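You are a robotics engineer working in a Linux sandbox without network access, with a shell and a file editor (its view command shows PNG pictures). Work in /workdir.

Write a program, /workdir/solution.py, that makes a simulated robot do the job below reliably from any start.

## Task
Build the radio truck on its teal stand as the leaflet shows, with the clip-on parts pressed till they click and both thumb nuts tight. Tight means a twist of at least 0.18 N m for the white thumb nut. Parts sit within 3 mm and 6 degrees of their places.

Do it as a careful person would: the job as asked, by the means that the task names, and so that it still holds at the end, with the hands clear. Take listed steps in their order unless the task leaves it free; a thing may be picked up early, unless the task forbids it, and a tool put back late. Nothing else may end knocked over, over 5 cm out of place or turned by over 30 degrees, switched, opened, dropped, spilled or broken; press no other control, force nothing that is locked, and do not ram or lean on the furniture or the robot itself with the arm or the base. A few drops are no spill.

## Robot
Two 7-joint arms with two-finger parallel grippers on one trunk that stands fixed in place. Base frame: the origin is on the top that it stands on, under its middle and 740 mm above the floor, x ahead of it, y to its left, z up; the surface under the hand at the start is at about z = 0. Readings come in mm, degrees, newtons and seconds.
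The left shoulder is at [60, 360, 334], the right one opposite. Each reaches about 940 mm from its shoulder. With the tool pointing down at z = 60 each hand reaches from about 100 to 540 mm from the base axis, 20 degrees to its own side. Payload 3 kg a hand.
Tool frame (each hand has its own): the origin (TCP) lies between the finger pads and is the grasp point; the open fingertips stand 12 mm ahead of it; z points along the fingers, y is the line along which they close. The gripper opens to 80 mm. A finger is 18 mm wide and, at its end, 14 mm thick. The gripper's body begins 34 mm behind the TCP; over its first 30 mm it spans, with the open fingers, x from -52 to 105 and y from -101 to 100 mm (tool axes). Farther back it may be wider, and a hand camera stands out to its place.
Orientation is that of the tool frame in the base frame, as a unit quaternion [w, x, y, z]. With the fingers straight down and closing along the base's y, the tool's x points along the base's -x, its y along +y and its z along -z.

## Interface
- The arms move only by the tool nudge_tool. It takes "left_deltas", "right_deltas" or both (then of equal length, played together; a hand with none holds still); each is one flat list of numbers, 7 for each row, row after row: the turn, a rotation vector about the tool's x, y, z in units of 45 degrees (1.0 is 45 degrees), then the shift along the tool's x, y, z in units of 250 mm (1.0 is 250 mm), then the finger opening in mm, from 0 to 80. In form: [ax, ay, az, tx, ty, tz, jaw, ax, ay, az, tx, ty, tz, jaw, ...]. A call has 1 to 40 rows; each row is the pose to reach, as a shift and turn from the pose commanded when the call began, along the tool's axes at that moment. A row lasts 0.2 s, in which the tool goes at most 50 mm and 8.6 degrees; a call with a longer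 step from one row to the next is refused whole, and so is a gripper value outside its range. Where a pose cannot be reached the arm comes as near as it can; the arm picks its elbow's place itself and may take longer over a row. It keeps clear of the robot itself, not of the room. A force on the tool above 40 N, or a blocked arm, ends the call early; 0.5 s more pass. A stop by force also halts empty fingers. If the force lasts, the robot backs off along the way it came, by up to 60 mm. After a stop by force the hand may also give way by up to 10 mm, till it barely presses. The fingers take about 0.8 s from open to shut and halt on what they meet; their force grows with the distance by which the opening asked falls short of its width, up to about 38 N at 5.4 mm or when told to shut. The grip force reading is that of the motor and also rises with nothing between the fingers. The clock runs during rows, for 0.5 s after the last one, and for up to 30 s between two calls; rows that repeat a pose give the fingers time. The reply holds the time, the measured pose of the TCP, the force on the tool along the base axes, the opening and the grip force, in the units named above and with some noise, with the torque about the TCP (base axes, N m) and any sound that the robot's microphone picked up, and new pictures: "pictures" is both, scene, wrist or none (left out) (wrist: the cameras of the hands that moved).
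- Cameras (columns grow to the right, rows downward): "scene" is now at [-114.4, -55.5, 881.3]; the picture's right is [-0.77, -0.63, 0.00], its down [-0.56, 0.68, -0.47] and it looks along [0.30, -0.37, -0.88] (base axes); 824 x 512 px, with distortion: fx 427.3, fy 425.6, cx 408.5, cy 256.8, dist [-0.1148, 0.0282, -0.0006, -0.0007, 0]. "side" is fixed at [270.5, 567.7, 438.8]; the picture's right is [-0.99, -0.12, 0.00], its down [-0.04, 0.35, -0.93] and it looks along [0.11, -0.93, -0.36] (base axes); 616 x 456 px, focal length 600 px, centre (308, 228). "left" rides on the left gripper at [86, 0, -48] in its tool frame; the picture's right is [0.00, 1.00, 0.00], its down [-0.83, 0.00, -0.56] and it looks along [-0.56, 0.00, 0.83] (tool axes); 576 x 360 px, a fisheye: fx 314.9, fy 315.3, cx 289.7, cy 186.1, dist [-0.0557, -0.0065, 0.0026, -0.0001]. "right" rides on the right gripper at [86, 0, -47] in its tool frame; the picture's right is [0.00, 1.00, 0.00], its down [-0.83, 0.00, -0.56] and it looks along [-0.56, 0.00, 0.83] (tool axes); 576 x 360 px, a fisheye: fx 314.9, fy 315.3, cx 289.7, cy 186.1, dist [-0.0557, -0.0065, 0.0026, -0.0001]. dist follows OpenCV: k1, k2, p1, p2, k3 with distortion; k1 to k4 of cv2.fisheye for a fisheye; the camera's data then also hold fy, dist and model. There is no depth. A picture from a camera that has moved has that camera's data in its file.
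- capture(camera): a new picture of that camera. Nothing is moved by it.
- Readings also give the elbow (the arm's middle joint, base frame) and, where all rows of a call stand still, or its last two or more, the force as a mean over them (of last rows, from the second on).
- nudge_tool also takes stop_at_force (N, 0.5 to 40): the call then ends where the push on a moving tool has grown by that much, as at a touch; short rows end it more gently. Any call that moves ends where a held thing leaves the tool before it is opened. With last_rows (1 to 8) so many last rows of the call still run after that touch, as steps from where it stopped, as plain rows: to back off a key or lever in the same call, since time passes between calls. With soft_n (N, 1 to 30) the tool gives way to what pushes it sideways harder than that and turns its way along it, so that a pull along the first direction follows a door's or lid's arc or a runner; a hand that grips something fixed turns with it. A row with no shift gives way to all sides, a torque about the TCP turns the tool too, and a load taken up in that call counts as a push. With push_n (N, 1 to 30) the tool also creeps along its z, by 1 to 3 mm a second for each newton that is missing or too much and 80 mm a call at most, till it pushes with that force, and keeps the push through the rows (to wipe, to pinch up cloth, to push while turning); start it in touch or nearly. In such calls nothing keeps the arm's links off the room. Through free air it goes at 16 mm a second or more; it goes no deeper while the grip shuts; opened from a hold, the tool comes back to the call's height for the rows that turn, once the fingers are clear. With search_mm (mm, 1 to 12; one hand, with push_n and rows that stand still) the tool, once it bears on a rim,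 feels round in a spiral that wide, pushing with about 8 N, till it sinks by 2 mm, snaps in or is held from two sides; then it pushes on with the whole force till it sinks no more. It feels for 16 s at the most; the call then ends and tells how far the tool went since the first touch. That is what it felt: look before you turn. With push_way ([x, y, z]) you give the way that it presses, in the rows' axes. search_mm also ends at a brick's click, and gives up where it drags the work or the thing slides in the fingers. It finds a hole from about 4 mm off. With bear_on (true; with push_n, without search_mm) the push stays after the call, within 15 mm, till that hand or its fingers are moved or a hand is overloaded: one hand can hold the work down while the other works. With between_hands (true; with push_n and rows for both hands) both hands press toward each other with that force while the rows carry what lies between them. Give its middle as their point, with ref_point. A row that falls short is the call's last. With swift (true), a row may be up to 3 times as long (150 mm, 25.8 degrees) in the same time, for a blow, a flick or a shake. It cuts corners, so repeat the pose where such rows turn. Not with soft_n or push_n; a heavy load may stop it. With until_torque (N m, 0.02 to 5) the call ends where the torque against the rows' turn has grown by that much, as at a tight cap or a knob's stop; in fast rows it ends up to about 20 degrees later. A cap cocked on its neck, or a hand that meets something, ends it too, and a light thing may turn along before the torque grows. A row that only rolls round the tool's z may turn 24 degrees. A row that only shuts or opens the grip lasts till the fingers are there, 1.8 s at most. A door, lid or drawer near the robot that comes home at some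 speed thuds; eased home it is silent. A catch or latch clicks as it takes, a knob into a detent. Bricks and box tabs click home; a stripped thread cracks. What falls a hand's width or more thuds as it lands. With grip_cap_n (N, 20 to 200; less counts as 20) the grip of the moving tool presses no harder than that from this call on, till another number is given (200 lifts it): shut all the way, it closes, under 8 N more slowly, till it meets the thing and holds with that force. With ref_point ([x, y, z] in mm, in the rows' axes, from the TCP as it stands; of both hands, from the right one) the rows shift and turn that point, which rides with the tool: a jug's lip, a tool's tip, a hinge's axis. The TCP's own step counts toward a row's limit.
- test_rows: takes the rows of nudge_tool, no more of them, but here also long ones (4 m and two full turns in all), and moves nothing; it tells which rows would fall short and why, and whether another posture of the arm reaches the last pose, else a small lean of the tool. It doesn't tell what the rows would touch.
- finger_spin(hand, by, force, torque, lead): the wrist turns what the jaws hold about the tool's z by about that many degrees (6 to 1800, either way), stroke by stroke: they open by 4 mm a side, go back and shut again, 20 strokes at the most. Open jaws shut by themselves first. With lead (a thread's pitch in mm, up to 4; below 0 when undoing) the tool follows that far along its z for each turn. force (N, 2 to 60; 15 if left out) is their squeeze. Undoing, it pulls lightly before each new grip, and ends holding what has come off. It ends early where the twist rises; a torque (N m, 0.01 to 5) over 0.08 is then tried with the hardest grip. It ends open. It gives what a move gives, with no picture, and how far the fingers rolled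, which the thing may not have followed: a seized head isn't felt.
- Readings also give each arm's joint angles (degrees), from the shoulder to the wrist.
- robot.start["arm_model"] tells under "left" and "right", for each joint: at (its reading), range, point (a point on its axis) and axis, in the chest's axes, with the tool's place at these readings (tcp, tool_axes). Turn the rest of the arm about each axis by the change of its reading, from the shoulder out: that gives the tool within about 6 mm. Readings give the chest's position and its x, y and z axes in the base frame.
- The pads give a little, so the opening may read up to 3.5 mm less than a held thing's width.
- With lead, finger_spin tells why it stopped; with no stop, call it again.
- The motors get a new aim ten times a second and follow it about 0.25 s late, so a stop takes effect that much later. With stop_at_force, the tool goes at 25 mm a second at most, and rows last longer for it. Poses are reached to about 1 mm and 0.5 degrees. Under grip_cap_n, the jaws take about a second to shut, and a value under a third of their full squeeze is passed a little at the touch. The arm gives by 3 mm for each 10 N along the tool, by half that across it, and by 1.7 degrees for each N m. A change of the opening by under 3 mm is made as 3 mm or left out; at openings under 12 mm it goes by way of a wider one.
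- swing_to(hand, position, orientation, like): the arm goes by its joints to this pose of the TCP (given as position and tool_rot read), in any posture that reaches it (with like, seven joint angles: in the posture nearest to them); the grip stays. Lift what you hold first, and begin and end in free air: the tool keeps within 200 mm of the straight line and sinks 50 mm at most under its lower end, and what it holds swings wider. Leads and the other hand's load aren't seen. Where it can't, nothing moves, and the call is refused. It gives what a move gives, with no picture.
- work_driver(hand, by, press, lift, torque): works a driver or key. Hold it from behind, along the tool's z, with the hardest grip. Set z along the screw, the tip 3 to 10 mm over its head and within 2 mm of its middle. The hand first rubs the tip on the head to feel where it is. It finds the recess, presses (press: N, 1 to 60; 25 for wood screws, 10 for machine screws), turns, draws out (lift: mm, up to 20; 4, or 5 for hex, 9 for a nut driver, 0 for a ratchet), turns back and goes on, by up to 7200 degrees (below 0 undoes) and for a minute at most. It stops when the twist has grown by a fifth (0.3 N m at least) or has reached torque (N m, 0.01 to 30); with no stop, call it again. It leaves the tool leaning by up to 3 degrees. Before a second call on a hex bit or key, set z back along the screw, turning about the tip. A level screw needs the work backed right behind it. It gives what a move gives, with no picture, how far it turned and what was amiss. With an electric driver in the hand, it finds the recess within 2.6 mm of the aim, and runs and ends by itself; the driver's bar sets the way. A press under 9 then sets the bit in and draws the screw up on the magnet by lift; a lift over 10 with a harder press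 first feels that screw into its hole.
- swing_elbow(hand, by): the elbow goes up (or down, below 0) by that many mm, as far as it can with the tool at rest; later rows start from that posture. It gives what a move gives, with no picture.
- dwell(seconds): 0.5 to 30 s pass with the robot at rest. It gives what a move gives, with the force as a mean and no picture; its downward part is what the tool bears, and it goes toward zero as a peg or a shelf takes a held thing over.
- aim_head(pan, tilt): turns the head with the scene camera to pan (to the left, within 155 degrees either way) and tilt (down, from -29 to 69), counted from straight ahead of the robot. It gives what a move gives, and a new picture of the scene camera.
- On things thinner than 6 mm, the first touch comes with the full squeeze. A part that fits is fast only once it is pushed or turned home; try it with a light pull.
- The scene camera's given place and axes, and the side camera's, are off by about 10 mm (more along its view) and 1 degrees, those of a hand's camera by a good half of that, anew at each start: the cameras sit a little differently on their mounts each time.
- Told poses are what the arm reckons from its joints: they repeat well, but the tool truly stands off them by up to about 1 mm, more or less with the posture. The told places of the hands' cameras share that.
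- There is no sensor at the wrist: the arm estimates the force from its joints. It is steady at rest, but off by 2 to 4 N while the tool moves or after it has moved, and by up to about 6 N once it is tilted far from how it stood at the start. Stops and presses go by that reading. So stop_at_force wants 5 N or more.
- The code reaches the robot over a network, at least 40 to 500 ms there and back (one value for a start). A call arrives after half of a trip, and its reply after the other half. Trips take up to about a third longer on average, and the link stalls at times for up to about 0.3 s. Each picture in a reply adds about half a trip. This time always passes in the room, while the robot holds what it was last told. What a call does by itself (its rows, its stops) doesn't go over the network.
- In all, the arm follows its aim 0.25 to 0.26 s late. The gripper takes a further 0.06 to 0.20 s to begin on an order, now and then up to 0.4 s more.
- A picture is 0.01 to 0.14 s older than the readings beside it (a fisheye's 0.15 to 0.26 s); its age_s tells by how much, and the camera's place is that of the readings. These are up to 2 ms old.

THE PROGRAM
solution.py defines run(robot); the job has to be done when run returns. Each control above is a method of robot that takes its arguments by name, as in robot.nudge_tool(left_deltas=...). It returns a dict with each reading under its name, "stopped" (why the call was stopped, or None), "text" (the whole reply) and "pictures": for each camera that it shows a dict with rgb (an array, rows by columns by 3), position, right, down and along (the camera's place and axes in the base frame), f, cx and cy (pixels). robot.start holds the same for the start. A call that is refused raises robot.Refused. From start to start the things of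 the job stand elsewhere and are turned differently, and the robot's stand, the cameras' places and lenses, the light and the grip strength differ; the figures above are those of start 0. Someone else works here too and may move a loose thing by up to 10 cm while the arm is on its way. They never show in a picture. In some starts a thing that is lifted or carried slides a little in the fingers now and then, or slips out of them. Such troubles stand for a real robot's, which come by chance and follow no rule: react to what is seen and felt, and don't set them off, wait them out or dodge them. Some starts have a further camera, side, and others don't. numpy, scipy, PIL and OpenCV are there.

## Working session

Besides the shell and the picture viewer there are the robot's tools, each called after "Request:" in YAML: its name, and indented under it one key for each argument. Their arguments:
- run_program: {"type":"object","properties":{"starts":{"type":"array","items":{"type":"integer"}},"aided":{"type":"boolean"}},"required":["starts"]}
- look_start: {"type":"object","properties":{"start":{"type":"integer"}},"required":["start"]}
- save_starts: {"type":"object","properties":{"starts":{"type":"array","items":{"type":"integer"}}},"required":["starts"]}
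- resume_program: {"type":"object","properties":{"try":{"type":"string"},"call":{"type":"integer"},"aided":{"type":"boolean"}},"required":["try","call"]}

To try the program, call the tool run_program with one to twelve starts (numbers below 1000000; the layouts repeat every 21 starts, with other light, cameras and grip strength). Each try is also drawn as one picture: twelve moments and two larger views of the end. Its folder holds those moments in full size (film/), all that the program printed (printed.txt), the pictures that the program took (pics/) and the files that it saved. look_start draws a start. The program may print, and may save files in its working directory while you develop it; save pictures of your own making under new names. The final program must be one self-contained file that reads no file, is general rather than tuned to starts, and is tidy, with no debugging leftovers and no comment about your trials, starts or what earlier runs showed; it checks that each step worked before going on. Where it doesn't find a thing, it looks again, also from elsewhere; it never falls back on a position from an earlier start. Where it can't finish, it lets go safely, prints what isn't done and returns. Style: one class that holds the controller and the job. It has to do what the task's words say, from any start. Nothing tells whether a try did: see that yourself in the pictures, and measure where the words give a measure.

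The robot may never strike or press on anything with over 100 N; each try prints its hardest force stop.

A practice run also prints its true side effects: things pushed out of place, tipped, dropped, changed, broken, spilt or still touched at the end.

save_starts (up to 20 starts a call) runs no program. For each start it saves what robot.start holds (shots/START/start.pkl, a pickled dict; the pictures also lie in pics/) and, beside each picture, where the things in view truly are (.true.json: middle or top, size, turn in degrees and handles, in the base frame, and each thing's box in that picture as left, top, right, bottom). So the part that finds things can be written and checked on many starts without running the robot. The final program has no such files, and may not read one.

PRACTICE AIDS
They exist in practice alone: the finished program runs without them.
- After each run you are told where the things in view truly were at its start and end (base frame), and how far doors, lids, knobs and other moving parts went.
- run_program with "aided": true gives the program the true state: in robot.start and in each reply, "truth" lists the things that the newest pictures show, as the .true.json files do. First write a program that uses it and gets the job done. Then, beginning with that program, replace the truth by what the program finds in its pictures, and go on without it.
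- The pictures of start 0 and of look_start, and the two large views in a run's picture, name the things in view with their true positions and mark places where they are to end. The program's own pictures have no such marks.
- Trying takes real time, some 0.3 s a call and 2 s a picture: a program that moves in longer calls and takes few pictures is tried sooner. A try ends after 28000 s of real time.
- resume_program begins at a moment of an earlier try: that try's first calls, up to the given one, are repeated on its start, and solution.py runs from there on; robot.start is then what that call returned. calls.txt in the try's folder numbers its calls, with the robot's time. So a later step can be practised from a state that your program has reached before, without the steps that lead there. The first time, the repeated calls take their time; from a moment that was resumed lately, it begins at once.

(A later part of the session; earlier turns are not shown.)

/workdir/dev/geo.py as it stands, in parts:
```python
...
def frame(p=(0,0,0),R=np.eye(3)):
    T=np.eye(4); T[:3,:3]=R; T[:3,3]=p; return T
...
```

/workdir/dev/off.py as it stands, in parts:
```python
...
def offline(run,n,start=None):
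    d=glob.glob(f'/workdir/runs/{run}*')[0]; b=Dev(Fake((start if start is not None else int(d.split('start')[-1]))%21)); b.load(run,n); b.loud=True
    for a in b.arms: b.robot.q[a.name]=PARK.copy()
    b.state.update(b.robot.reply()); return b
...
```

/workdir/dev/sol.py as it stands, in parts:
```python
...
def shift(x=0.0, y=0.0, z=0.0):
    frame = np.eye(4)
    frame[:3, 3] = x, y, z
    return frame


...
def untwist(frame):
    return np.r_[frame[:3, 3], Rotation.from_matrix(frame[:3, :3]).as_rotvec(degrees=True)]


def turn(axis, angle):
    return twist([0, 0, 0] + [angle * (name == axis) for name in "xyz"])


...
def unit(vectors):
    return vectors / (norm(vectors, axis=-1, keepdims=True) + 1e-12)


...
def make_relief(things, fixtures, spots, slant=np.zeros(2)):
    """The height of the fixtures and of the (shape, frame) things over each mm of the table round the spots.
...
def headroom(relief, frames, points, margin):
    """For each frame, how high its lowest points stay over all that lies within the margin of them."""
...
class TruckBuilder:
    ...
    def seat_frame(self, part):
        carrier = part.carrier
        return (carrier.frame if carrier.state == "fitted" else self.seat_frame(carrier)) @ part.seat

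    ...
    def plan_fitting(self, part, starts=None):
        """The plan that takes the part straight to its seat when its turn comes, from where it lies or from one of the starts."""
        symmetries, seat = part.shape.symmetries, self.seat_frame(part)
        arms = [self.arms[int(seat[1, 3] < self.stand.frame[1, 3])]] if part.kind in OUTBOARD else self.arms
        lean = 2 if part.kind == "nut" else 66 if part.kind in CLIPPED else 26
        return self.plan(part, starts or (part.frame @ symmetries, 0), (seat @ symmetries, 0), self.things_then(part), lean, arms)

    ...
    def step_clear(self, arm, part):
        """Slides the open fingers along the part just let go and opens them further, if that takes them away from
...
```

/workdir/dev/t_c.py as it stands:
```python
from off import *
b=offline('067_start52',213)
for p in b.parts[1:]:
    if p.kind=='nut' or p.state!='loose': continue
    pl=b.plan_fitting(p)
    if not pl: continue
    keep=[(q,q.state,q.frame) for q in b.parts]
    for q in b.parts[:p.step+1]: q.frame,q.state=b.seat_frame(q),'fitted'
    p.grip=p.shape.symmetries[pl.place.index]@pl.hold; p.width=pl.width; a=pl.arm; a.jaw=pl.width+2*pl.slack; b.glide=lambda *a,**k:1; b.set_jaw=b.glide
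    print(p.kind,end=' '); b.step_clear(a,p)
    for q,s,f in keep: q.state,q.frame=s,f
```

```bash
cd /workdir; cat src/20_parts.py; cat src/10_geo.py
```

```text
# ---------------------------------------------------------------- the kit (x to the truck's front, z up)

BOTH = (-1, 1)


def stud(x, y, z):
    return peg(x, y, z, z + 3.6, 2.9, "stud")


def hoop(x, y, z0, z1, radius, colour):
    """Two legs and a top bar with rounded corners."""
    solids = [rod((x, 4 - y, z1), (x, y - 4, z1), radius, colour)]
    for s in BOTH:
        solids += [peg(x, s * y, z0, z1 - 4, radius, colour),
                   rod((x, s * (y + 0.2), z1 - 4.8), (x, s * (y - 4.8), z1 + 0.2), radius, colour)]
    return solids


def sockets(y):
    return [peg(0, s * y, -0.1, 1, 3.1, "hole") for s in BOTH]


def stand_solids():
    return ([box(-59.7, 59.7, -39.8, 39.8, 0, 5.6, "teal"), box(-41.7, 41.7, -18.8, 18.8, 5.6, 33, "teal"),
             peg(-25, 0, 33, 39.8, 4.9, "metal"), peg(25, 0, 33, 39.8, 2.9, "metal")]
            + [peg(s * 53, t * 33, 5.6, 6.6, 2.7, "metal") for s in BOTH for t in BOTH])


def chassis_solids():
    solids = [box(-117.9, 117.9, -25.9, 25.9, 0, 8, "grey"), peg(-25, 0, -0.1, 8.1, 5.3, "hole"),
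              peg(25, 0, -0.1, 8.1, 3.3, "hole")]
    for s in BOTH:
        solids += [peg(s * 90, 0, 8, 64.5, 2.9, "metal"), stud(-57.6, s * 7, 8), stud(37, s * 9, 8),
                   box(-60, 60, s * 23.1, s * 25.9, 8, 12, "grey"), box(-36, 16.5, s * 14.3, s * 17, 8, 13, "grey"),
                   box(s * 23.8 - 9.7, s * 26.3 - 9.7, -17, 17, 8, 13, "grey")]
        for t in BOTH:
            solids += [stud(s * 110, t * 12, 8)]
            solids += [box(s * 72 + u * 3.4, s * 72 + u * 12, t * 23.1, t * 25.9, 8, 27.8, "grey") for u in BOTH]
    return solids


def body_solids():
    solids = [box(-115.6, 113.4, -27.7, 27.7, 5, 13.8, "red"), box(-30.8, 32.8, -23.6, 23.6, 13.8, 15.5, "black"),
              box(41, 113.4, -27.7, 27.7, 13.8, 31, "red"), peg(-90, 0, 0, 13.9, 3.6, "hole"),
              peg(90, 0, 0, 31.1, 3.6, "hole")]
    for s in BOTH:
        solids += [stud(-48, s * 12, 13.8), stud(-9.6, s * 9, 15.5), stud(53.2, s * 16, 31)]
    return solids


def axle_solids(geared):
    solids = [disc(-27, 27, 0, 3, "metal")] + [disc(14.4, 19.2, 0, 8.5, "orange")] * geared
    for s in BOTH:
        solids += [disc(s * 35, s * 51.2, 0, 27.6, "black"), disc(s * 32.1, s * 35, 0, 23.9, "black", 27.6),
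                   disc(s * 51.2, s * 54, 0, 27.6, "black", 23.9), disc(s * 31.8, s * 54.3, 0, 16.9, "yellow"),
                   disc(s * 26.8, s * 32, 0, 3.2, "yellow", 9.2)]
    return solids


SOLIDS = {
    "stand": stand_solids(),
    "chassis": chassis_solids(),
    "motor": [box(-8.8, 8.8, -13, 13, 0, 4.8, "metal"), disc(-7.8, 11.6, 11.2, 8.4, "metal"),
              disc(-12.8, -7.8, 11.2, 8.4, "blue"), disc(12.4, 19.6, 11.2, 5.4, "brass")],
    "battery": [box(-22.6, 22.6, -13.1, 13.1, 0.4, 16.2, "green")],
    "receiver": [box(-10.8, 10.8, -15.8, 15.8, 0, 16, "blue")]
                + [box(-7.2, 7.2, y - 1.1, y + 1.1, 15, 16.2, "hole") for y in (-9, -3, 3, 9)] + sockets(9),
    "geared axle": axle_solids(True),
    "plain axle": axle_solids(False),
    "bumper": [box(-8, 8, -26, 26, 0, 12, "black"), box(-16.3, -8, -28.8, 28.8, 0, 12.6, "black")]
              + [box(-16.7, -15, s * 15.7, s * 26.3, 2.5, 9, "red") for s in BOTH] + sockets(12),
    "bull bar": [box(-8, 8, -25.9, 25.9, 0, 8, "metal"), box(8, 16.8, -28.6, 28.6, 0, 12.5, "metal")]
                + hoop(12.8, 17.1, 12.5, 35.3, 2.5, "metal") + sockets(12),
    "body": body_solids(),
    "spare wheel": [peg(0, 0, 3, 15, 26.8, "black"), peg(0, 0, 0, 3, 24, "black", 26.8),
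                    peg(0, 0, 15, 17.9, 26.8, "black", 24), peg(0, 0, -0.1, 18.1, 16.4, "yellow"),
                    peg(0, 0, -0.2, 18.2, 3.6, "hole")],
    "nut": [peg(0, 0, 0, 13.6, 12.9, "white"), peg(0, 0, -0.1, 13.7, 4.9, "brass"), peg(0, 0, -0.2, 13.8, 3.1, "hole")],
    "roll bar": [box(-8.8, 8.8, -26.8, 26.8, 0, 7.9, "black")] + hoop(0, 22, 7.9, 55, 3.3, "black") + sockets(12),
    "seat": [box(-12.9, 12.9, -16.9, 16.9, 0, 11.6, "yellow"),
             slab([(-12.5, 11.6), (-5, 11.6), (-8.8, 32), (-14.9, 32)], -16.6, 16.6, "yellow")] + sockets(9),
    "exhaust": [peg(0, 0, 0, 26.4, 7, "metal"), peg(0, 0, 26.4, 28.8, 7, "metal", 4.1), peg(0, 0, 28.8, 41.9, 4.1, "metal"),
                peg(0, 0, -0.1, 1, 3.1, "hole")],
    "aerial": [peg(0, 0, 0, 17.4, 6.9, "orange"), peg(0, 0, 17.4, 82.6, 1.3, "orange"), peg(0, 0, 82.6, 91.2, 2.9, "orange")],
    "cab": [slab([(-34.7, 0), (34.7, 0), (34.7, 22.5), (23.2, 48.3), (-34.7, 48.3)], -26.8, 26.8, "red")]
           + [stud(0, s * 15.8, 48.3) for s in BOTH],
    "beacon": [peg(0, 0, 0, 12, 7.3, "amber"), peg(0, 0, 12, 15.4, 7.3, "amber", 6), peg(0, 0, -0.1, 1, 3.1, "hole")],
}

# Where the polished exhaust mirrors the lights when it lies; its outline is faint, for there it mirrors the table.
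GLEAM = [peg(0, 0, 1, 26, 2.3, "white"), peg(0, 0, 29.5, 41, 1.5, "white")]


def spins(axis, count):
    return np.array([turn(axis, 360 * index / count) for index in range(count)])


def flipped(frames, flip):
    return np.concatenate([frames, frames @ flip])


SYMMETRIES = dict.fromkeys(SOLIDS, spins("z", 1))
SYMMETRIES.update(dict.fromkeys(("battery", "receiver", "roll bar"), spins("z", 2)))
SYMMETRIES.update(dict.fromkeys(("exhaust", "aerial", "beacon"), spins("z", 24)))
SYMMETRIES.update({kind: flipped(spins("z", 24), shift(z=height) @ turn("y", 180))
                   for kind, height in (("spare wheel", 17.9), ("nut", 13.6))})
SYMMETRIES.update({"geared axle": spins("y", 24), "plain axle": flipped(spins("y", 24), turn("z", 180))})


def socket_marks(*ys):
    ring = spins("z", 8)[:, :3, 0]
    return [(ring * 1.2 + [0, y, -0.2], ring * 5.4 + [0, y, -0.2], (0, 0, -0.4)) for y in ys]


def patch(xs, ys, z):
    return np.array([(x, y, z) for x in xs for y in ys], float)


# Parts that look much the same when turned over or round: that turn, and the marks that tell the two ways apart.
# A mark has points on it, points beside it, and their least difference in red over green, blue over green and brightness.
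TELLTALES = {
    "battery": (shift(z=16.6) @ turn("x", 180),
                [(patch(range(-14, 15, 2), range(-7, 8), 16.3), patch((-19.5, 19.5), range(-8, 9, 2), 16.3), (0.07, 0, 0))]),
    "receiver": (shift(z=16) @ turn("x", 180),
                 [(patch(range(-5, 6, 2), (-3, 3), 16.3), patch((-5, 0, 5), (-13, 13), 16.3), (0, 0, -0.13))]),
    "bumper": (shift(z=12) @ turn("x", 180), socket_marks(-12, 12)),
    "beacon": (shift(z=15.4) @ turn("x", 180), socket_marks(0)),
    "geared axle": (turn("z", 180), [(*(spins("y", 12)[:, :3, 0] * 8.7 + [0, y, 0] for y in (16.8, 0)), (0.32, 0, 0))]),
}


def hand_solids(opening):
    """The fingers, the gripper's body and its camera in the tool frame."""
    solids = []
    for s in BOTH:
        y0, y1 = s * opening / 2, s * (opening / 2 + 14)
        knuckle = box(-11, 11, y0 + s * 2, y1 + s * 12, -36, -22, "")[0]
        solids += [box(-9, 9, y0, y1, -6, 12, "finger"), (np.vstack([box(-9, 9, y0, y1, -6, -5, "")[0], knuckle]), "finger")]
    return solids + [slab([(-19, -33), (19, -33), (32, -62), (32, -110), (-32, -110), (-32, -62)], -103, 103, "palm"),
                     box(-53, -28, -16, 16, -83, -41, "palm"), peg(0, 0, -260, -100, 52, "palm"),
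                     slab([(71, -64), (92, -44), (113, -65), (92, -85)], -17, 17, "camera"),
                     rod((28, 0, -93), (78, 0, -71), 9, "camera")]


# The edges of a finger's dark pad that the hand's camera sees, in the tool frame with the fingers shut.
PAD_EDGES = np.array([[(8.8, 9.5, -3), (8.8, 9.5, 9)], [(7.3, 9.05, -4.3), (-3, 8.75, -4.4)], [(8.8, 2.3, 10.7), (8.8, 8.3, 10.7)]])


def mount_solids():
    """The fixed parts of the robot: the feet of the arms, and the head's mast with its clamp."""
    solids = [peg(5, 0, 0, 54, 47, ""), peg(5, 0, 54, 86, 43, ""), box(-80, 74, -26, 26, 86, 108, ""),
              rod((-22, 0, 108), (-170, 0, 860), 38, ""), peg(-140, 0, 820, 980, 90, "")]
    for s in BOTH:
        heel = [(x, s * 360 + t * y, z) for t in BOTH for x, y, top in ((62, 96, 12), (-95, 72, 12), (60, 64, 140), (-95, 52, 80))
                for z in (0, top)]
        solids += [peg(60, s * 360, 0, 155, 68, ""), peg(60, s * 360, 140, 290, 62, ""), (np.array(heel, float), "")]
    return solids


def barred_solids(radius):
    """The space round the arms' feet into which the robot does not let its hands go."""
    rings = [(0, -19), (28, -5), (60, 0), (125, 0), (175, -13), (215, -54)]
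    return [(np.vstack([peg(60, s * 360, z, z + 1, radius + less, "")[0] for z, less in rings]), "barred") for s in BOTH]


def backdrop_solids(feet, back):
    """Leaflets that lean back from their feet (x, and the span in y), with their props, and the wall at x = back."""
    return ([slab([(x, 0), (x + 165, 268), (x + 400, 268), (x + 400, 0)], y0, y1, "") for x, y0, y1 in feet]
            + [box(back, back + 900, -2000, 2000, 0, 2000, "")])


# In the leaflet's order: each part, what it goes on, and where on that.
STEPS = (("chassis", "stand", (0, 0, 34)), ("motor", "chassis", (-57.6, 0, 8)), ("battery", "chassis", (-9.7, 0, 8)),
         ("receiver", "chassis", (37, 0, 8)), ("geared axle", "chassis", (-72, 0, 19)), ("plain axle", "chassis", (72, 0, 19)),
         ("bumper", "chassis", (-110, 0, 8)), ("bull bar", "chassis", (110, 0, 8)), ("body", "chassis", (0, 0, 22.6)),
         ("spare wheel", "body", (-90, 0, 13.8)), ("nut", "chassis", (-90, 0, 54.3)), ("nut", "chassis", (90, 0, 53.6)),
         ("roll bar", "body", (-48, 0, 14.2)), ("seat", "body", (-9.6, 0, 17)), ("exhaust", "body", (53.2, -16, 31.3)),
         ("aerial", "body", (53.2, 16, 31.3)), ("cab", "body", (1, 0, 13.8)), ("beacon", "cab", (0, -15.8, 48.5)),
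         ("beacon", "cab", (0, 15.8, 48.5)))
CLIPPED = ("motor", "receiver", "bumper", "bull bar", "roll bar", "seat", "exhaust", "aerial", "cab", "beacon")
# How high a part stands over its seat while it rests on top of the studs.
STUD = 3.7
# The pitch of the posts' thread, and how far above its seat a nut begins on it.
PITCH, THREAD = 1.0, 6.0
# How far above its seat a part first meets what it goes on; studs stand 4 mm high.
ENTRIES = {"chassis": 7, "battery": 6, "geared axle": 12, "plain axle": 12, "body": 37, "spare wheel": 28, "nut": 11}
# How far above its seat the body meets the front post a second time, at the hole in its hood.
LEDGE = 28
# Parts that hide their seat from the hand's camera.
HIDING = ("chassis", "body", "spare wheel", "nut", "cab")
# Parts far out on the chassis, which tips off its stand unless its other end is held down while they are pressed.
OUTBOARD = ("motor", "bumper", "bull bar")
# Parts that might fall off if they were let go before they click.
TOPPLING = ("bull bar", "exhaust", "aerial", "beacon")
# Turns about the upright to try on a part that is held by round legs, between which it can twist unseen.
TWISTS = {"roll bar": (0, 3.2, -3.2)}
"""Builds the radio truck on its stand. Lengths are in mm, angles in degrees, forces in N."""
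from functools import lru_cache
from itertools import islice, product
from types import SimpleNamespace as Record

import cv2
import numpy as np
from numpy.linalg import inv, norm
from scipy.optimize import least_squares
from scipy.sparse.csgraph import dijkstra
from scipy.spatial import ConvexHull, cKDTree
from scipy.spatial.distance import cdist
from scipy.spatial.transform import Rotation


# ---------------------------------------------------------------- frames and solids

def shift(x=0.0, y=0.0, z=0.0):
    frame = np.eye(4)
    frame[:3, 3] = x, y, z
    return frame


def twist(vector):
    """The frame for a shift and a rotation vector."""
    frame = shift(*vector[:3])
    frame[:3, :3] = cv2.Rodrigues(np.radians(np.array(vector[3:6], float)))[0]
    return frame


def untwist(frame):
    return np.r_[frame[:3, 3], Rotation.from_matrix(frame[:3, :3]).as_rotvec(degrees=True)]


def turn(axis, angle):
    return twist([0, 0, 0] + [angle * (name == axis) for name in "xyz"])


def moved(frame, step):
    """The frame after a shift and a turn about its own origin, both along the base axes."""
    result = twist(step) @ shift(*-frame[:3, 3]) @ frame
    result[:3, 3] += frame[:3, 3]
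    return result


def apply(frame, points):
    return np.asarray(points, float) @ frame[:3, :3].T + frame[:3, 3]


def unit(vectors):
    return vectors / (norm(vectors, axis=-1, keepdims=True) + 1e-12)


def apart(one, other):
    """Distance and angle between two frames."""
    step = untwist(inv(one) @ other)
    return norm(step[:3]), norm(step[3:])


def spiral(radius):
    """Level shifts that wind outward to the radius and end in the middle."""
    shares = np.r_[np.arange(1, 25) / 24, 0]
    return [shift(*radius * share ** 0.7 * np.array([np.cos(19 * share), np.sin(19 * share)])) for share in shares]


def box(x0, x1, y0, y1, z0, z1, colour):
    return np.array([[x, y, z] for x in (x0, x1) for y in (y0, y1) for z in (z0, z1)], float), colour


def slab(outline, y0, y1, colour):
    return np.array([[x, y, z] for x, z in outline for y in (y0, y1)], float), colour


def rod(start, end, radius, colour, end_radius=None):
    start, end = np.array(start, float), np.array(end, float)
    along = unit(end - start)
    across = unit(np.cross(along, [1, 0, 0] if abs(along[0]) < 0.9 else [0, 1, 0]))
    sides = 16 if radius < 8 else 28
    angles = (np.arange(sides) + 0.5) * 2 * np.pi / sides
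    ring = np.outer(np.cos(angles), across) + np.outer(np.sin(angles), np.cross(along, across))
    ring *= 1 + 3.3 / sides ** 2
    return np.vstack([start + radius * ring, end + (end_radius or radius) * ring]), colour


def peg(x, y, z0, z1, radius, colour, end_radius=None):
    return rod((x, y, z0), (x, y, z1), radius, colour, end_radius)


def disc(y0, y1, z, radius, colour, end_radius=None):
    return rod((0, y0, z), (0, y1, z), radius, colour, end_radius)


def thinned_points(points, spacing):
    return points[np.unique((points / spacing).round(), axis=0, return_index=True)[1]]


def make_hull(solids):
    """The face planes of a union of convex solids, and a ball round them."""
    faces = [ConvexHull(corners).equations for corners, _ in solids]
    planes = [each[np.unique(each.round(4) + 0.0, axis=0, return_index=True)[1]] for each in faces]
    corners = np.vstack([corners for corners, _ in solids])
    middle = (corners.min(0) + corners.max(0)) / 2
    return Record(planes=np.vstack(planes), first=np.cumsum([0] + [len(each) for each in planes[:-1]]), corners=corners,
                  colours=np.array([colour for _, colour in solids]), middle=middle,
                  radius=norm(corners - middle, axis=1).max())


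def make_shape(solids, spacing=1.5):
    """A hull with points along its outer edges and points over its skin."""
    shape, edges, skin = make_hull(solids), [], []
    for index, (corners, _) in enumerate(solids):
        hull = ConvexHull(corners)
        faces = hull.equations
        for face, neighbours in enumerate(hull.neighbors):
            a, b, c = corners[hull.simplices[face]]
            count = int(max(norm(b - a), norm(c - a), norm(c - b)) / 2.0) + 1
            u, v = np.nonzero(np.add.outer(np.arange(count + 1), np.arange(count + 1)) <= count)
            skin.append(a + np.outer(u / count, b - a) + np.outer(v / count, c - a))
            for opposite, other in enumerate(neighbours):
                if other > face and faces[face, :3] @ faces[other, :3] < 0.9999:
                    start, end = corners[np.delete(hull.simplices[face], opposite)]
                    count = max(1, round(norm(end - start) / spacing))
                    rest = np.r_[unit(end - start), faces[face, :3], faces[other, :3], index]
                    points = start + np.outer((np.arange(count) + 0.5) / count, end - start)
                    edges.append(np.c_[points, np.tile(rest, (count, 1))])
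    edges, skin = np.vstack(edges), np.vstack(skin[::-1])
    points, left, right, owner = edges[:, :3], edges[:, 6:9], edges[:, 9:12], edges[:, 12].astype(int)
    inside = depths(shape, points)
    inside[np.arange(len(points)), owner] = 1
    keep = inside.min(1) > -0.05
    alike = shape.colours[owner][:, None] == shape.colours
    for one, other in ((left, right), (right, left)):
        flush = ((depths(shape, points + 0.3 * other - 0.1 * one) < 0) & alike).any(1)
        keep &= ~(flush & (depths(shape, points + 0.3 * other + 0.2 * one).min(1) > 0))
    shape.edges, shape.tangents, shape.left, shape.right = points[keep], edges[keep, 3:6], left[keep], right[keep]
    shape.sharp, shape.gleam = (shape.left * shape.right).sum(1) < 0.85, None
    skin = thinned_points(skin, 2.5)
    shape.skin = skin[depths(shape, skin).min(1) > -0.5]
    return shape


def depths(shape, points):
    """For each point and solid, how far the point is outside (below 0: inside)."""
    if len(points) > 8000:
        return np.vstack([depths(shape, half) for half in np.array_split(points, 2)])
    return np.maximum.reduceat(points @ shape.planes[:, :3].T + shape.planes[:, 3], shape.first, axis=1)


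def cast(shape, origins, ways):
    """For each ray and solid, how far along the ray it enters and leaves."""
    slope = (ways @ shape.planes[:, :3].T).astype(np.float32)
    slope[abs(slope) < 1e-7] = 1e-7
    reach = -(np.atleast_2d(origins) @ shape.planes[:, :3].T + shape.planes[:, 3]).astype(np.float32) / slope
    return (np.maximum.reduceat(np.where(slope < 0, reach, -1e9), shape.first, axis=1),
            np.minimum.reduceat(np.where(slope > 0, reach, 1e9), shape.first, axis=1))


def hidden(shape, frame, points, eye):
    """Which points the shape, standing at the frame, hides from the eye."""
    points, eye = apply(inv(frame), points), apply(inv(frame), eye)
    ways = unit(eye - points)
    near = np.flatnonzero(norm(np.cross(shape.middle - eye, ways), axis=1) < shape.radius)
    result = np.zeros(len(points), bool)
    if len(near):
        enter, leave = cast(shape, points[near], ways[near])
        before = enter < norm(eye - points[near], axis=1)[:, None]
        result[near] = ((leave - np.maximum(enter, 0) > 0.4) & before).any(1)
    return result


def outline(shape, frame, eye, most=700):
    """Points and directions (base frame) of the edges that the shape shows to the eye."""
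    ways = apply(inv(frame), eye) - shape.edges
    left, right = (ways * shape.left).sum(1) > 0, (ways * shape.right).sum(1) > 0
    shown = np.flatnonzero((left ^ right) | (left & right & shape.sharp))
    shown = shown[np.unique(np.linspace(0, len(shown) - 1, most).astype(int))]
    points = apply(frame, shape.edges[shown])
    free = ~hidden(shape, frame, points, eye)
    points, tangents = points[free], shape.tangents[shown[free]] @ frame[:3, :3].T
    if shape.gleam and abs(frame[2, 2]) < 0.5:
        return map(np.vstack, zip((points, tangents), outline(shape.gleam, shift(z=3) @ frame, eye, most)))
    return points, tangents
```

```bash
cd /workdir/dev; cat > t_c4.py <<'E'
from off import *
b=offline('067_start52',213)
p=b.parts[1]; pl=b.plan_fitting(p)
for q in b.parts[:p.step+1]: q.frame,q.state=b.seat_frame(q),'fitted'
p.grip=p.shape.symmetries[pl.place.index]@pl.hold; p.width=pl.width
here=p.frame@p.grip
print(untwist(p.grip), pl.slack, p.width)
ch=b.parts[0].frame
for things,name in ((b.things(p),'others'),(b.things(),'all')):
    relief=make_relief(things,b.fixtures,here[None,:2,3])
    for L in (0,1,2,3,4,-1,-2,-3,-4):
        f=shift(*L*unit(np.cross(here[:3,1],[0,0,1])))@here
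        out=[]
        for w in (p.width+2*pl.slack,p.width+2*pl.slack+6):
            for m in (0,1,2,3,4):
                out.append(min(headroom(relief,(f@shift(y=s*w/2))[None],FINGER*[1,s,1],m)[0] for s in BOTH))
        print(name,L,(inv(ch)@f)[:3,3].round(1),np.round(out,1), headroom(relief,f[None],PALM,8))
E
../py t_c4.py | cut -c1-200 | head -30
```

```text
[  -0.    -10.86   21.68 -114.04 -114.04  -24.24] 2.5 16.8
others 0 [-57.6 -10.9  29.7] [  2.1   2.1   2.1   1.6  -0.4   2.1   2.1 -43.  -44.  -44.9] [3.05]
others 1 [-57.6 -11.9  29.7] [  2.1   2.1   1.6  -0.4  -2.5   2.1   2.1 -43.  -44.  -44.9] [3.05]
others 2 [-57.6 -12.9  29.7] [  2.1   1.6  -0.4  -2.5  -6.6   2.1   2.1 -43.  -43.  -44. ] [3.05]
others 3 [-57.6 -13.9  29.7] [  1.6  -0.4  -2.5  -6.6  -8.6   2.1  -0.4 -43.  -43.  -44. ] [28.78]
others 4 [-57.6 -14.9  29.7] [ -0.4  -2.5  -6.6  -8.6 -10.7  -0.4  -0.4 -40.1 -43.  -43. ] [30.04]
others -1 [-57.6  -9.9  29.7] [  2.1   2.1   2.1   2.1 -25.    2.1   2.1 -43.  -44.9 -44.9] [3.05]
others -2 [-57.6  -8.9  29.7] [  2.1   2.1   2.1 -21.7 -25.    2.1   2.1 -44.9 -44.9 -45.8] [3.05]
others -3 [-57.6  -7.9  29.7] [  2.1   2.1 -21.7 -25.  -25.    2.1 -25.  -44.9 -44.9 -46.7] [3.05]
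others -4 [-57.6  -6.9  29.7] [  2.1 -18.4 -22.8 -25.  -25.  -25.  -25.  -44.9 -45.8 -46.7] [3.05]
all 0 [-57.6 -10.9  29.7] [  2.1   2.1  -5.1  -7.7  -8.8   2.1   2.1 -43.  -44.  -44.9] [3.05]
all 1 [-57.6 -11.9  29.7] [  2.1   2.1  -5.1  -7.7  -8.8   2.1   2.1 -43.  -44.  -44.9] [3.05]
all 2 [-57.6 -12.9  29.7] [  2.1   1.6  -3.6  -5.9  -7.7   2.1   2.1 -43.  -43.  -44. ] [3.05]
all 3 [-57.6 -13.9  29.7] [  1.6  -0.4  -3.3  -6.6  -8.6   2.1  -0.4 -43.  -43.  -44. ] [28.78]
all 4 [-57.6 -14.9  29.7] [ -0.4  -2.5  -6.6  -8.6 -10.7  -0.4  -0.4 -40.1 -43.  -43. ] [30.04]
all -1 [-57.6  -9.9  29.7] [  2.1   2.1  -5.1  -7.7 -25.    2.1   2.1 -43.  -44.9 -44.9] [3.05]
all -2 [-57.6  -8.9  29.7] [  2.1   2.1  -5.4 -21.7 -25.    2.1   2.1 -44.9 -44.9 -45.8] [3.05]
all -3 [-57.6  -7.9  29.7] [  2.1   2.1 -21.7 -25.  -25.    2.1 -25.  -44.9 -44.9 -46.7] [3.05]
all -4 [-57.6  -6.9  29.7] [  2.1 -18.4 -22.8 -25.  -25.  -25.  -25.  -44.9 -45.8 -46.7] [3.05]
```

```bash
cd /workdir; cat src/75_seat.py src/80_job.py
```

```text
    # ------------------------------------------------------------ pressing

    def plan_touch(self, arm, place, frames, neighbour=PARK, shunned=None):
        """How the arm best brings its shut fingers down to one of the tool frames, given in the place's frame; or None.

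        If a point is shunned, the hand leaves room round it for the other one."""
        frames = place @ frames
        relief = make_relief(self.things(), self.fixtures, frames[:, :2, 3])
        costs = room_costs(relief, shift(z=3) @ frames, 0, TOUCHING)[0]
        if shunned is not None:
            points = PALM @ frames[:, :3, :3].transpose(0, 2, 1) + frames[:, None, :3, 3]
            wrists = frames[:, :3, 3] - 207 * frames[:, :3, 2]
            costs += (np.maximum(0, 90 - norm(points[..., :2] - shunned[:2], axis=2).min(1))
                      + np.maximum(0, 175 - norm(wrists[:, :2] - shunned[:2], axis=1)) / 3) / 30
        plan = self.approach(arm, frames, costs, neighbour=neighbour)
        if plan:
            plan.arm, plan.frame, plan.opening = arm, inv(place) @ plan.goal, 0
        return plan

    def far_post(self, part):
        return -90 * np.sign(part.seat[0, 3]), 0, 65.2

    def plan_steadying(self, part, arm, posture):
        """How the other hand holds the far end of the chassis down while the arm stands in this posture."""
        return self.plan_touch(self.other(arm), part.carrier.frame, touch_frames(self.far_post(part), 3), posture)

    def reach_down(self, plan, goal):
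        """Brings the hovering hand's fingertips just over the spot that they are to press."""
        self.set_jaw(plan.arm, plan.opening)
        return (self.glide(plan.arm, shift(z=12) @ goal) and self.glide(plan.arm, shift(z=2) @ goal, rest=2, stop_at_force=12)
                or self.shun(plan.arm, plan))

    def steady(self, part, arm):
        """Rests the other hand on the far post if pressing the part would tip the chassis.

        Gives the (arm, frame) pairs that are to push along with the arm, or None if the other hand can't get there."""
        if part.kind not in OUTBOARD:
            return []
        plan = self.plan_steadying(part, arm, self.joints(arm))
        self.note("steady", plan and plan.cost)
        goal = plan and shift(*plan.arm.offset) @ plan.goal
        return [(plan.arm, goal)] if plan and self.hover_beside(plan.arm, plan) and self.reach_down(plan, goal) else None

    def push(self, hands, level):
        """Pushes each (arm, frame) down and eases off. Tells whether the first sank to the level; if so, it pushes till a click."""
        clicks = self.clicks()
        for first, last, rows in ((2, 17, 7), (19, 23, 3), (25, 29, 3)):
            forces = np.r_[np.linspace(first, last, rows), last, last]
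            reply = self.play([(arm, [shift(*give(goal, force)) @ goal for force in forces]) for arm, goal in hands], stop_at_force=32)
            self.note("pushed", *[x for arm, goal in hands for x in (self.tool(arm)[:3, 3] - goal[:3, 3], self.force(arm)[2])])
            sunk, borne = self.tool(hands[0][0])[2, 3] < level, max(self.state[arm.name + "_contact_force"][2] for arm, _ in hands)
            if reply["stopped"] or self.clicks() > clicks or borne > 27 or not sunk:
                break
        self.play([(arm, list(between(arm.aim, shift(z=0.5) @ goal, (0.3, 0.6, 1, 1)))) for arm, goal in hands])
        return sunk

    def peck(self, arm, goal, helpers):
        """Lifts the held part off the studs and winds it lightly down toward the goal. Gives how far above that it bears."""
        shares = np.r_[np.arange(1, 15) / 14, 1, 1]
        heights = np.r_[7, 7, 7, 7, 4.7 - 4.5 * shares]
        circles = np.r_[np.zeros(4), 0.8 * (1 - shares ** 2) * np.exp(16j * shares)]
        frames = [shift(step.real, step.imag, height) @ goal for step, height in zip(circles, heights)]
        frames[:2] = [shift(z=goal[2, 3] + 7 - arm.aim[2, 3]) @ arm.aim] * 2
        along = [(helper, [shift(z=0.35 * (min(height, 5) - 3)) @ rest for height in heights]) for helper, rest in helpers]
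        self.play([(arm, frames)] + along, stop_at_force=22)
        return self.tool(arm)[2, 3] - goal[2, 3]

    def feel_for_studs(self, arm, seat, helpers, top):
        """Pecks round the seat with the held part till it sinks well below the top height at which it has borne.

        Gives the tool's frame there, and whether it sank."""
        part, clicks, deepest = arm.load, self.clicks(), (np.inf, None)
        goals = [shift(*place) @ seat @ turn("z", angle) @ part.grip for place in peck_places() for angle in TWISTS.get(part.kind, (0,))]
        heights = []
        while goals:
            goal = goals.pop(0)
            height = self.peck(arm, goal, helpers)
            heights.append(height)
            top, deepest = max(top, height), min(deepest, (height, goal), key=lambda pair: pair[0])
            if height < top - 1.4 or self.clicks() > clicks:
                break
            if deepest[0] < top - 1.4:
                goals, deepest = [deepest[1]] + goals, (np.inf, None)
        self.note("pecks", heights, "at", untwist(inv(seat) @ self.tool(arm) @ inv(part.grip))[[0, 1, 5]])
        return shift(*self.tool(arm)[:3, 3] - goal[:3, 3]) @ goal, height < top - 1.4

    def clip(self, part, arm, seat, again):
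        """Sets the held part on its studs and presses it on. Tells whether it may be let go; None if it can't be pressed at all.

        The first time, the expected height of the studs is trusted; again, only what is felt."""
        clicks, helpers, sunk = self.clicks(), self.steady(part, arm), None
        if helpers is not None or part.kind not in TOPPLING:
            rest, sunk = self.feel_for_studs(arm, seat, helpers or [], -np.inf if again else STUD)
            if helpers is not None:
                sunk = self.push([(arm, rest)] + helpers, (seat @ part.grip)[2, 3] + 1.6)
        self.park(self.other(arm))
        part.home = self.clicks() > clicks
        return part.home or (sunk and part.kind not in TOPPLING)

    def plan_thumbing(self, part):
        plans = []
        for arm in self.arms:
            post = apply(part.carrier.frame, self.far_post(part)) if part.kind in OUTBOARD else None
            plan = self.plan_touch(arm, part.frame, touch_frames(*PRESSES[part.kind]), shunned=post)
            if plan and post is not None:
                helper = self.plan_steadying(part, arm, plan.posture)
                plan.cost += helper.cost if helper else np.inf
            plans += [plan] if plan and np.isfinite(plan.cost) else []
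        return min(plans, key=lambda plan: plan.cost, default=None)

    def thumb(self, part):
        """Presses a part that rests on its seat home with the fingertips; if it does not click, it is to be taken off again."""
        plan, clicks = self.plan_thumbing(part), self.clicks()
        if plan and self.hover(plan.arm, plan):
            self.note("thumb", part.kind, plan.arm.name, plan.cost, untwist(plan.frame @ inv(DOWN)))
            seat = self.sight(part, plan.arm, [self.look(plan.arm)])
            if seat is None:
                return
            goal = seat @ plan.frame
            helpers = self.steady(part, plan.arm) if self.reach_down(plan, goal) else None
            if helpers is not None:
                self.push([(plan.arm, goal)] + helpers, goal[2, 3] + 2.5)
            self.park(self.other(plan.arm))
            self.retreat(plan.arm)
        part.home = self.clicks() > clicks
        if not part.home:
            part.state = "loose"

    # ------------------------------------------------------------ seating parts

    def preview(self, part, plan):
        """Pictures of the seat taken with the empty hand from where it will bring the part, which would hide it."""
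        arm, views = plan.arm, []
        if part.kind in HIDING and self.hover(arm, plan.place):
            arm.jaw = plan.width + 2 * plan.slack
            for height in (60, 30, 15):
                self.glide(arm, shift(z=height + ENTRIES.get(part.kind, 4)) @ plan.place.goal)
                views.append(self.look(arm))
        return views

    def align(self, arm, heights, views):
        """Brings the held part down over its seat in stages, looking at both. Gives the seat as it was seen, or None."""
        part = arm.load
        for stage, height in enumerate(heights):
            views += [self.check_grip(arm)] if stage else []
            seat, options = self.sight(part, arm, views), {"stop_at_force": 10} if height < 20 else {}
            if seat is None or not self.glide(arm, shift(z=height) @ seat @ part.grip, rest=2, **options):
                return None
        return seat

    def sink(self, arm, goal, force=6):
        """Lets the held part gently down to the goal. Gives how far from that it came to rest."""
        self.glide(arm, goal, pace=3, rest=2, stop_at_force=force)
        self.note("sink", self.tool(arm)[:3, 3] - goal[:3, 3], self.force(arm))
        return self.tool(arm)[:3, 3] - goal[:3, 3]

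    def lower(self, arm, seat, height):
        """Lets the held part down to this height over its seat, circling where it catches. Tells whether it got there."""
        part, held = arm.load, seat @ arm.load.grip
        for entry, radii in [(ENTRIES[part.kind], (1.5, 2.8, 0))] + [(LEDGE, (1, 1.7, 0))] * (part.kind == "body"):
            level = max(height, entry - 5)
            for radius in radii:
                x, y, caught = self.sink(arm, shift(z=level) @ held)
                held = shift(*0.7 * np.clip((x, y), -2, 2)) @ held
                if caught < (2.6 if level < 3 else 1.5) and not (level > 3 and self.tipped(part, seat, self.look(arm))):
                    break
                if not radius:
                    return False
                rim = shift(z=max(entry, level + caught) - 1.3)
                self.play([(arm, [rim @ step @ held for step in spiral(radius)])], stop_at_force=15)
        return level == height or any(self.sink(arm, shift(z=height) @ held, force)[2] < most for force, most in ((6, 1.5), (9, 3.5)))

    def tighten(self, arm, part, seat):
        """Spins the nut, which is between the fingers on its thread, down till it is tight."""
        arm.load, part.frame, part.state, turns = None, self.seat_frame(part), "fitted", 0
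        rise = arm.aim[2, 3] - (seat @ part.grip)[2, 3]
        for torque in (0.25, 0.25, 0.25, 0.25, 0.2):
            reply = self.call("finger_spin", hand=arm.name, by=720, force=20, torque=torque, lead=PITCH)
            arm.aim, arm.jaw = self.tool(arm), self.state[arm.name + "_gripper_width"]
            turns += reply.get("fingers rolled", 0) / 360
            self.note("spin", turns, untwist(inv(seat) @ arm.aim)[:3])
            if reply["stopped"]:
                part.home = "twist" in reply["stopped"]
                break
            centre = apply(seat, part.grip[:3, 3]) + [0, 0, max(0, rise - turns * PITCH)]
            self.glide(arm, shift(*centre - arm.aim[:3, 3]) @ arm.aim, rest=2)
        self.set_jaw(arm, part.width + 14)
        self.retreat(arm)

    def retighten(self, part):
        """Takes hold of a nut that is on its post but not yet tight, and spins it on."""
        plan = self.plan_fitting(part)
        if plan and self.hover(plan.arm, plan.place):
            seat, part.grip = self.sight(part, plan.arm, [self.look(plan.arm)]), inv(part.frame) @ plan.place.goal
            self.set_jaw(plan.arm, plan.width + 14)
            if seat is not None and self.glide(plan.arm, shift(z=1.5) @ seat @ part.grip, rest=2, stop_at_force=10):
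                self.tighten(plan.arm, part, seat)
                self.inspect(part, [self.look(plan.arm)])

    def deliver(self, part, plan, views):
        """Carries the held part to its place, seats it, presses or screws it home if it can, and lets go."""
        arm, entry, view = plan.arm, ENTRIES.get(part.kind, 4), self.carry(plan)
        if not view:
            return None
        views.append(view)
        part.grip = part.shape.symmetries[plan.place.index] @ part.grip
        for again in (False, True, True):
            seat = self.align(arm, (entry + 25, entry + 7, entry + 3)[2 * again:], views)
            if seat is None:
                break
            if part.kind in CLIPPED:
                seated = self.clip(part, arm, seat, again)
                if seated is None:
                    break
            else:
                seated = self.lower(arm, seat, THREAD if part.kind == "nut" else 2 if part.kind in AXLES else 0)
            if seated:
                if part.kind == "nut":
                    self.tighten(arm, part, seat)
                else:
                    self.let_go(arm, plan.slack, "fitted", self.seat_frame(part))
                return (part.home and part.kind in CLIPPED) or self.inspect(part, [self.look(arm)])
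            self.glide(arm, shift(z=entry + 7) @ seat @ part.grip, pace=6)
            views.append(self.check_grip(arm, knocked=True))
        self.shun(arm, plan.place)
        return self.put_back(plan)

    # ------------------------------------------------------------ the job

    def shift_aside(self, part, better_than=np.inf, shunned=None):
        """Moves the part to a better spot, or else one that blocks it, or else drags it. Tells whether anything was tried."""
        plan, action = self.plan_shift(part, shunned), self.move
        if plan is None and better_than == np.inf:
            other = not shunned and self.blocker(part)
            if other and self.shift_aside(other, shunned=part):
                return True
            plan, action = self.plan_drag(part), self.drag
        elif plan and plan.after > better_than:
            return False
        if plan:
            self.note("shift", part.kind, plan.arm.name, plan.cost, *((plan.after, plan.rest[:2, 3]) if action == self.move else ()))
            self.attempt(action, part, plan)
        return bool(plan)

    def ready(self, part):
        """Shifts parts till this one can go straight to its seat, and gives the plan for that, or None."""
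        for _ in range(6):
            if part.state != "loose":
                break
            plan = self.plan_fitting(part)
            if (plan and plan.cost < 2.6) or not self.shift_aside(part, plan.cost - 0.8 if plan else np.inf):
                return plan
        return None

    def clear_site(self):
        """Moves away the parts that the truck would cover or hem in."""
        for part in sorted(self.parts[1:], key=lambda each: each.state == "loose" and -apply(each.frame, each.shape.corners)[:, 2].max()):
            for _ in range(4):
                if part.state != "loose" or self.truck_distance(part) > 110:
                    break
                plan = self.plan_fitting(part) if self.truck_distance(part) > (70 if part.kind == "aerial" else 12) else None
                if plan and plan.cost < 3:
                    break
                before = part.frame
                if not self.shift_aside(part, plan.cost - 0.8 if plan else np.inf) or (plan and apart(before, part.frame)[0] > 30):
                    break

    def choose_twin(self, part):
        """Of two like parts that are still to be fitted, makes the handier one the part."""
        twin = next((each for each in self.parts[part.step + 1:] if each.kind == part.kind), None)
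        if twin and twin.state == part.state == "loose":
            costs = []
            for _ in range(2):
                costs.append(sum(plan.cost if plan else 6 for plan in map(self.plan_fitting, (part, twin))))
                if len(costs) == 1 or costs[1] > costs[0]:
                    part.frame, part.views, twin.frame, twin.views = twin.frame, twin.views, part.frame, part.views

    def attempt(self, action, *arguments):
        """Carries an action out, and then looks for the parts that have slipped or gone missing on the way."""
        known = [part for part in self.parts if part.state != "lost"]
        try:
            action(*arguments)
        except InterruptedError as slip:
            print(slip)
        for part in known:
            if part.state == "lost":
                self.seek(part)

    def advance(self, part):
        """Does what is next for a part that is not yet home."""
        if part.state == "lost":
            return self.seek(part)
        if part.state == "fitted":
            return self.retighten(part) if part.kind == "nut" else self.thumb(part)
        self.choose_twin(part)
        plan = self.ready(part)
        if plan:
            self.note("==", part.kind, plan.arm.name, plan.cost, untwist(plan.hold @ inv(DOWN)).round().astype(int).tolist(),
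                      plan.gap, plan.slack, [int(np.degrees(np.arccos(-way.goal[2, 2]))) for way in (plan.pick, plan.place)])
            views, before = self.preview(part, plan), self.parts[:part.step]
            for each in before if part.kind == "body" and views and self.truck_distance(part) > 0 else ():
                if each.kind in AXLES + ("battery",):
                    self.inspect(each, views)
            if all(each.home for each in before) and self.take(part, plan):
                self.deliver(part, plan, views)
        elif part.state == "loose":
            self.note("no plan", part.kind, part.frame[:3, 3], part.frame[2, :3])
            views = self.look_closely(part)
            self.check_place(part, views)
            self.review(views)

    def assemble(self):
        """Fits the parts in the leaflet's order, till all are home or one has failed too often."""
        for part in iter(lambda: next((each for each in self.parts if not each.home), None), None):
            part.tries += 3 if part.state == "lost" else 1
            if part.tries > 12:
                break
            self.attempt(self.advance, part)
            if self.suspect:
                self.attempt(self.check_truck)
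            for each in self.parts:
                if each.state == "riding" and each.carrier.home:
                    each.state, each.frame = "fitted", self.seat_frame(each)

    def prepare(self):
        """Finds the parts and clears the site. Tells whether there is a stand to build on."""
        if not self.find_stand():
            return False
        self.take_stock()
        for part in self.parts:
            if part.state == "lost":
                self.seek(part)
        self.clear_site()
        return True

    def build(self):
        try:
            if self.prepare():
                self.assemble()
        finally:
            self.finish()

    def finish(self):
        """Puts down what is still held, takes the hands clear and says what is not done."""
        for arm in self.arms:
            if arm.load:
                self.attempt(self.put_down, arm)
            self.park(arm)
        missing = [kind for step, (kind, _, _) in enumerate(STEPS) if step >= len(self.parts) or not self.parts[step].home]
        print("Not fitted: " + ", ".join(missing) if missing else "The truck is built.")


def run(robot):
    TruckBuilder(robot).build()
```

```bash
cd /workdir/dev; grep -h "== motor" ../runs/06[0-7]*/log.txt | cut -c1-150; cat > t_c4.py <<'E'
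from off import *
b=offline('067_start52',213)
p=b.parts[1]
for q in b.parts[:p.step+1]: q.frame,q.state=b.seat_frame(q),'fitted'
p.grip=shift(7.5,3.4,20)@DOWN; p.width=32.4; slack=2
here=p.frame@p.grip
ch=b.parts[0].frame
for things,name in ((b.things(p),'others'),(b.things(),'all')):
    relief=make_relief(things,b.fixtures,here[None,:2,3])
    for L in (0,1,2,3,4,-1,-2,-3,-4):
        f=shift(*L*unit(np.cross(here[:3,1],[0,0,1])))@here
        out=[]
        for w in (p.width+2*slack,p.width+2*slack+6):
            for m in (0,1,2,3,4):
                out.append(min(headroom(relief,(f@shift(y=s*w/2))[None],FINGER*[1,s,1],m)[0] for s in BOTH))
        print(name,L,(inv(ch)@f)[:3,3].round(1),np.round(out,1), headroom(relief,f[None],PALM,8))
E
../py t_c4.py | cut -c1-200 | head -30
```

```text
297 == motor left 1.51 [8 3 20 0 0 0] 8.00 2.00 [0 0]
198 == motor left 1.51 [8 3 20 0 0 0] 8.00 2.00 [0 0]
226 == motor left 1.51 [8 3 20 0 0 0] 8.00 2.00 [0 0]
216 == motor left 2.50 [9 3 22 0 8 0] 8.00 2.00 [8 7]
449 == motor left 1.51 [8 3 20 0 0 0] 8.00 2.00 [0 0]
292 == motor left 1.51 [8 3 20 0 0 0] 8.00 2.00 [0 0]
236 == motor left 1.91 [9 3 22 0 8 0] 8.00 2.00 [7 7]
324 == motor left 1.69 [8 3 20 0 0 0] 8.00 2.00 [0 0]
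413 == motor left 1.51 [8 3 20 0 0 0] 8.00 2.00 [0 0]
230 == motor left 1.51 [8 3 20 0 0 0] 8.00 2.00 [0 0]
192 == motor left 1.51 [8 3 20 0 0 0] 8.00 2.00 [0 0]
228 == motor left 2.49 [8 3 20 0 0 0] 8.00 2.00 [0 0]
270 == motor left 1.61 [8 3 20 0 0 0] 8.00 2.00 [0 0]
271 == motor left 2.16 [0 9 23 -25 -25 -87] 8.00 2.50 [31 32]
297 == motor left 2.16 [0 9 23 -25 25 87] 8.00 2.50 [31 32]
474 == motor left 1.51 [8 3 20 0 0 0] 8.00 2.00 [0 0]
270 == motor left 1.51 [8 3 20 0 0 0] 8.00 2.00 [0 0]
478 == motor left 1.93 [8 3 22 0 0 0] 8.00 2.00 [0 0]
232 == motor left 1.51 [8 3 20 0 0 0] 8.00 2.00 [0 0]
258 == motor left 2.16 [8 3 20 0 0 0] 8.00 2.00 [0 0]
211 == motor left 2.16 [0 9 23 -25 -25 -87] 8.00 2.50 [31 32]
237 == motor left 2.18 [0 9 23 -25 -25 -87] 8.00 2.50 [31 32]
others 0 [-50.1   3.4  28. ] [-11.8 -11.8 -11.8 -11.8 -11.8 -11.8 -11.8 -11.8 -11.8 -11.8] [19.98]
others 1 [-49.1   3.4  28. ] [  4.  -11.8 -11.8 -11.8 -11.8   4.  -11.8 -11.8 -11.8 -11.8] [22.46]
others 2 [-48.1   3.4  28. ] [  4.    4.  -11.8 -11.8 -11.8   4.    4.  -11.8 -11.8 -11.8] [25.5]
others 3 [-47.1   3.4  28. ] [  4.    4.    4.  -11.8 -11.8   4.    4.    4.  -11.8 -11.8] [33.2]
others 4 [-46.1   3.4  28. ] [  4.    4.    3.    3.  -11.8   4.    4.    4.    3.  -11.8] [33.2]
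others -1 [-51.1   3.4  28. ] [-11.8 -11.8 -11.8 -11.8 -11.8 -11.8 -11.8 -11.8 -11.8 -11.8] [19.98]
others -2 [-52.1   3.4  28. ] [-11.8 -11.8 -11.8 -11.8 -11.8 -11.8 -11.8 -11.8 -11.8 -11.8] [19.98]
others -3 [-53.1   3.4  28. ] [-11.8 -11.8 -11.8 -11.8 -11.8 -11.8 -11.8 -11.8 -11.8 -11.8] [19.98]
others -4 [-54.1   3.4  28. ] [-11.8 -11.8 -11.8 -11.8 -11.8 -11.8 -11.8 -11.8 -11.8 -11.8] [19.98]
all 0 [-50.1   3.4  28. ] [-11.8 -11.8 -11.8 -11.8 -11.8 -11.8 -11.8 -11.8 -11.8 -11.8] [19.98]
all 1 [-49.1   3.4  28. ] [  4.  -11.8 -11.8 -11.8 -11.8   4.  -11.8 -11.8 -11.8 -11.8] [22.46]
all 2 [-48.1   3.4  28. ] [  4.    4.  -11.8 -11.8 -11.8   4.    4.  -11.8 -11.8 -11.8] [25.5]
all 3 [-47.1   3.4  28. ] [  4.    4.  -10.8 -11.8 -11.8   4.    4.    4.  -11.8 -11.8] [33.2]
all 4 [-46.1   3.4  28. ] [  4.    4.   -9.8 -11.2 -11.8   4.    4.    4.    3.  -11.8] [33.2]
all -1 [-51.1   3.4  28. ] [-11.8 -11.8 -11.8 -11.8 -11.8 -11.8 -11.8 -11.8 -11.8 -11.8] [19.98]
all -2 [-52.1   3.4  28. ] [-11.8 -11.8 -11.8 -11.8 -11.8 -11.8 -11.8 -11.8 -11.8 -11.8] [19.98]
all -3 [-53.1   3.4  28. ] [-11.8 -11.8 -11.8 -11.8 -11.8 -11.8 -11.8 -11.8 -11.8 -11.8] [19.98]
all -4 [-54.1   3.4  28. ] [-11.8 -11.8 -11.8 -11.8 -11.8 -11.8 -11.8 -11.8 -11.8 -11.8] [19.98]
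```

```bash
cd /workdir/dev; cat > t_c5.py <<'E'
from off import *
b=offline('067_start52',213)
p=b.parts[1]
for q in b.parts[:p.step+1]: q.frame,q.state=b.seat_frame(q),'fitted'
a=b.arms[0]; b.glide=lambda *a,**k:1; b.set_jaw=b.glide
for x in (7.5,7.9,8.3):
  for fl in (0,180):
    p.grip=shift(x,3.4,20)@turn('z',fl)@DOWN; p.width=32.4; a.jaw=36.4
    b.step_clear(a,p)
E
../py t_c5.py | cut -c1-200 | head -30; ../py t_c.py | cut -c1-200 | head -30
```

```text
213 clear 4 1 [inf inf -0.7 -0.9 inf inf -2.3 -2.5 inf inf]
213 clear -4 1 [inf inf inf inf 0.2 -0.0 inf inf -1.5 -1.7]
213 clear 4 1 [0.0 -0.2 -1.7 -1.9 inf inf -3.3 -3.5 inf inf]
213 clear -4 1 [0.8 0.6 inf inf -0.8 -1.0 inf inf -2.5 -2.7]
213 clear 4 1 [0.0 -0.2 -1.7 -1.9 inf inf -3.3 -3.5 inf inf]
213 clear -4 1 [0.8 0.6 inf inf -0.8 -1.0 inf inf -2.5 -2.7]
motor 213 clear 0 0 [-1.3 0.4 1.0 0.7 -0.1 0.7 inf inf 2.3 inf]
battery 213 clear 0 0 [-3.7 inf -3.4 inf -3.4 inf -3.0 inf -3.0 inf]
geared axle 213 clear 0 0 [-3.5 inf -3.1 inf -3.1 inf -0.7 inf -2.8 inf]
plain axle 213 clear 0 0 [-3.9 inf -3.5 inf -3.5 inf -3.2 inf -2.2 inf]
bull bar 213 clear -2 0 [inf inf inf inf -1.7 inf -1.5 inf -1.3 inf]
body 213 clear 0 0 [-4.0 inf -3.7 inf -3.7 inf -3.3 inf -3.3 inf]
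spare wheel 213 clear -2 0 [-2.6 inf -1.5 inf -3.3 inf inf inf -3.0 inf]
roll bar 213 clear 0 0 [-1.9 inf -1.6 inf -1.6 inf -1.2 inf -1.2 inf]
seat 213 clear 0 0 [-4.0 inf -3.7 inf -3.7 inf -3.3 inf -2.5 inf]
exhaust 213 clear 0 0 [-1.0 inf -0.7 inf -0.6 inf inf inf 0.8 inf]
aerial 213 clear 0 0 [-4.0 inf -3.7 inf -3.7 inf -3.3 inf -3.3 inf]
cab 213 clear 0 0 [-3.8 inf -3.0 inf -3.5 inf -2.7 inf -3.2 inf]
beacon 213 clear 0 0 [-2.9 inf -1.6 inf -1.6 inf -2.1 inf -1.3 inf]
beacon 213 clear 0 0 [-3.9 inf -3.6 inf -2.6 inf -3.3 inf inf inf]
```

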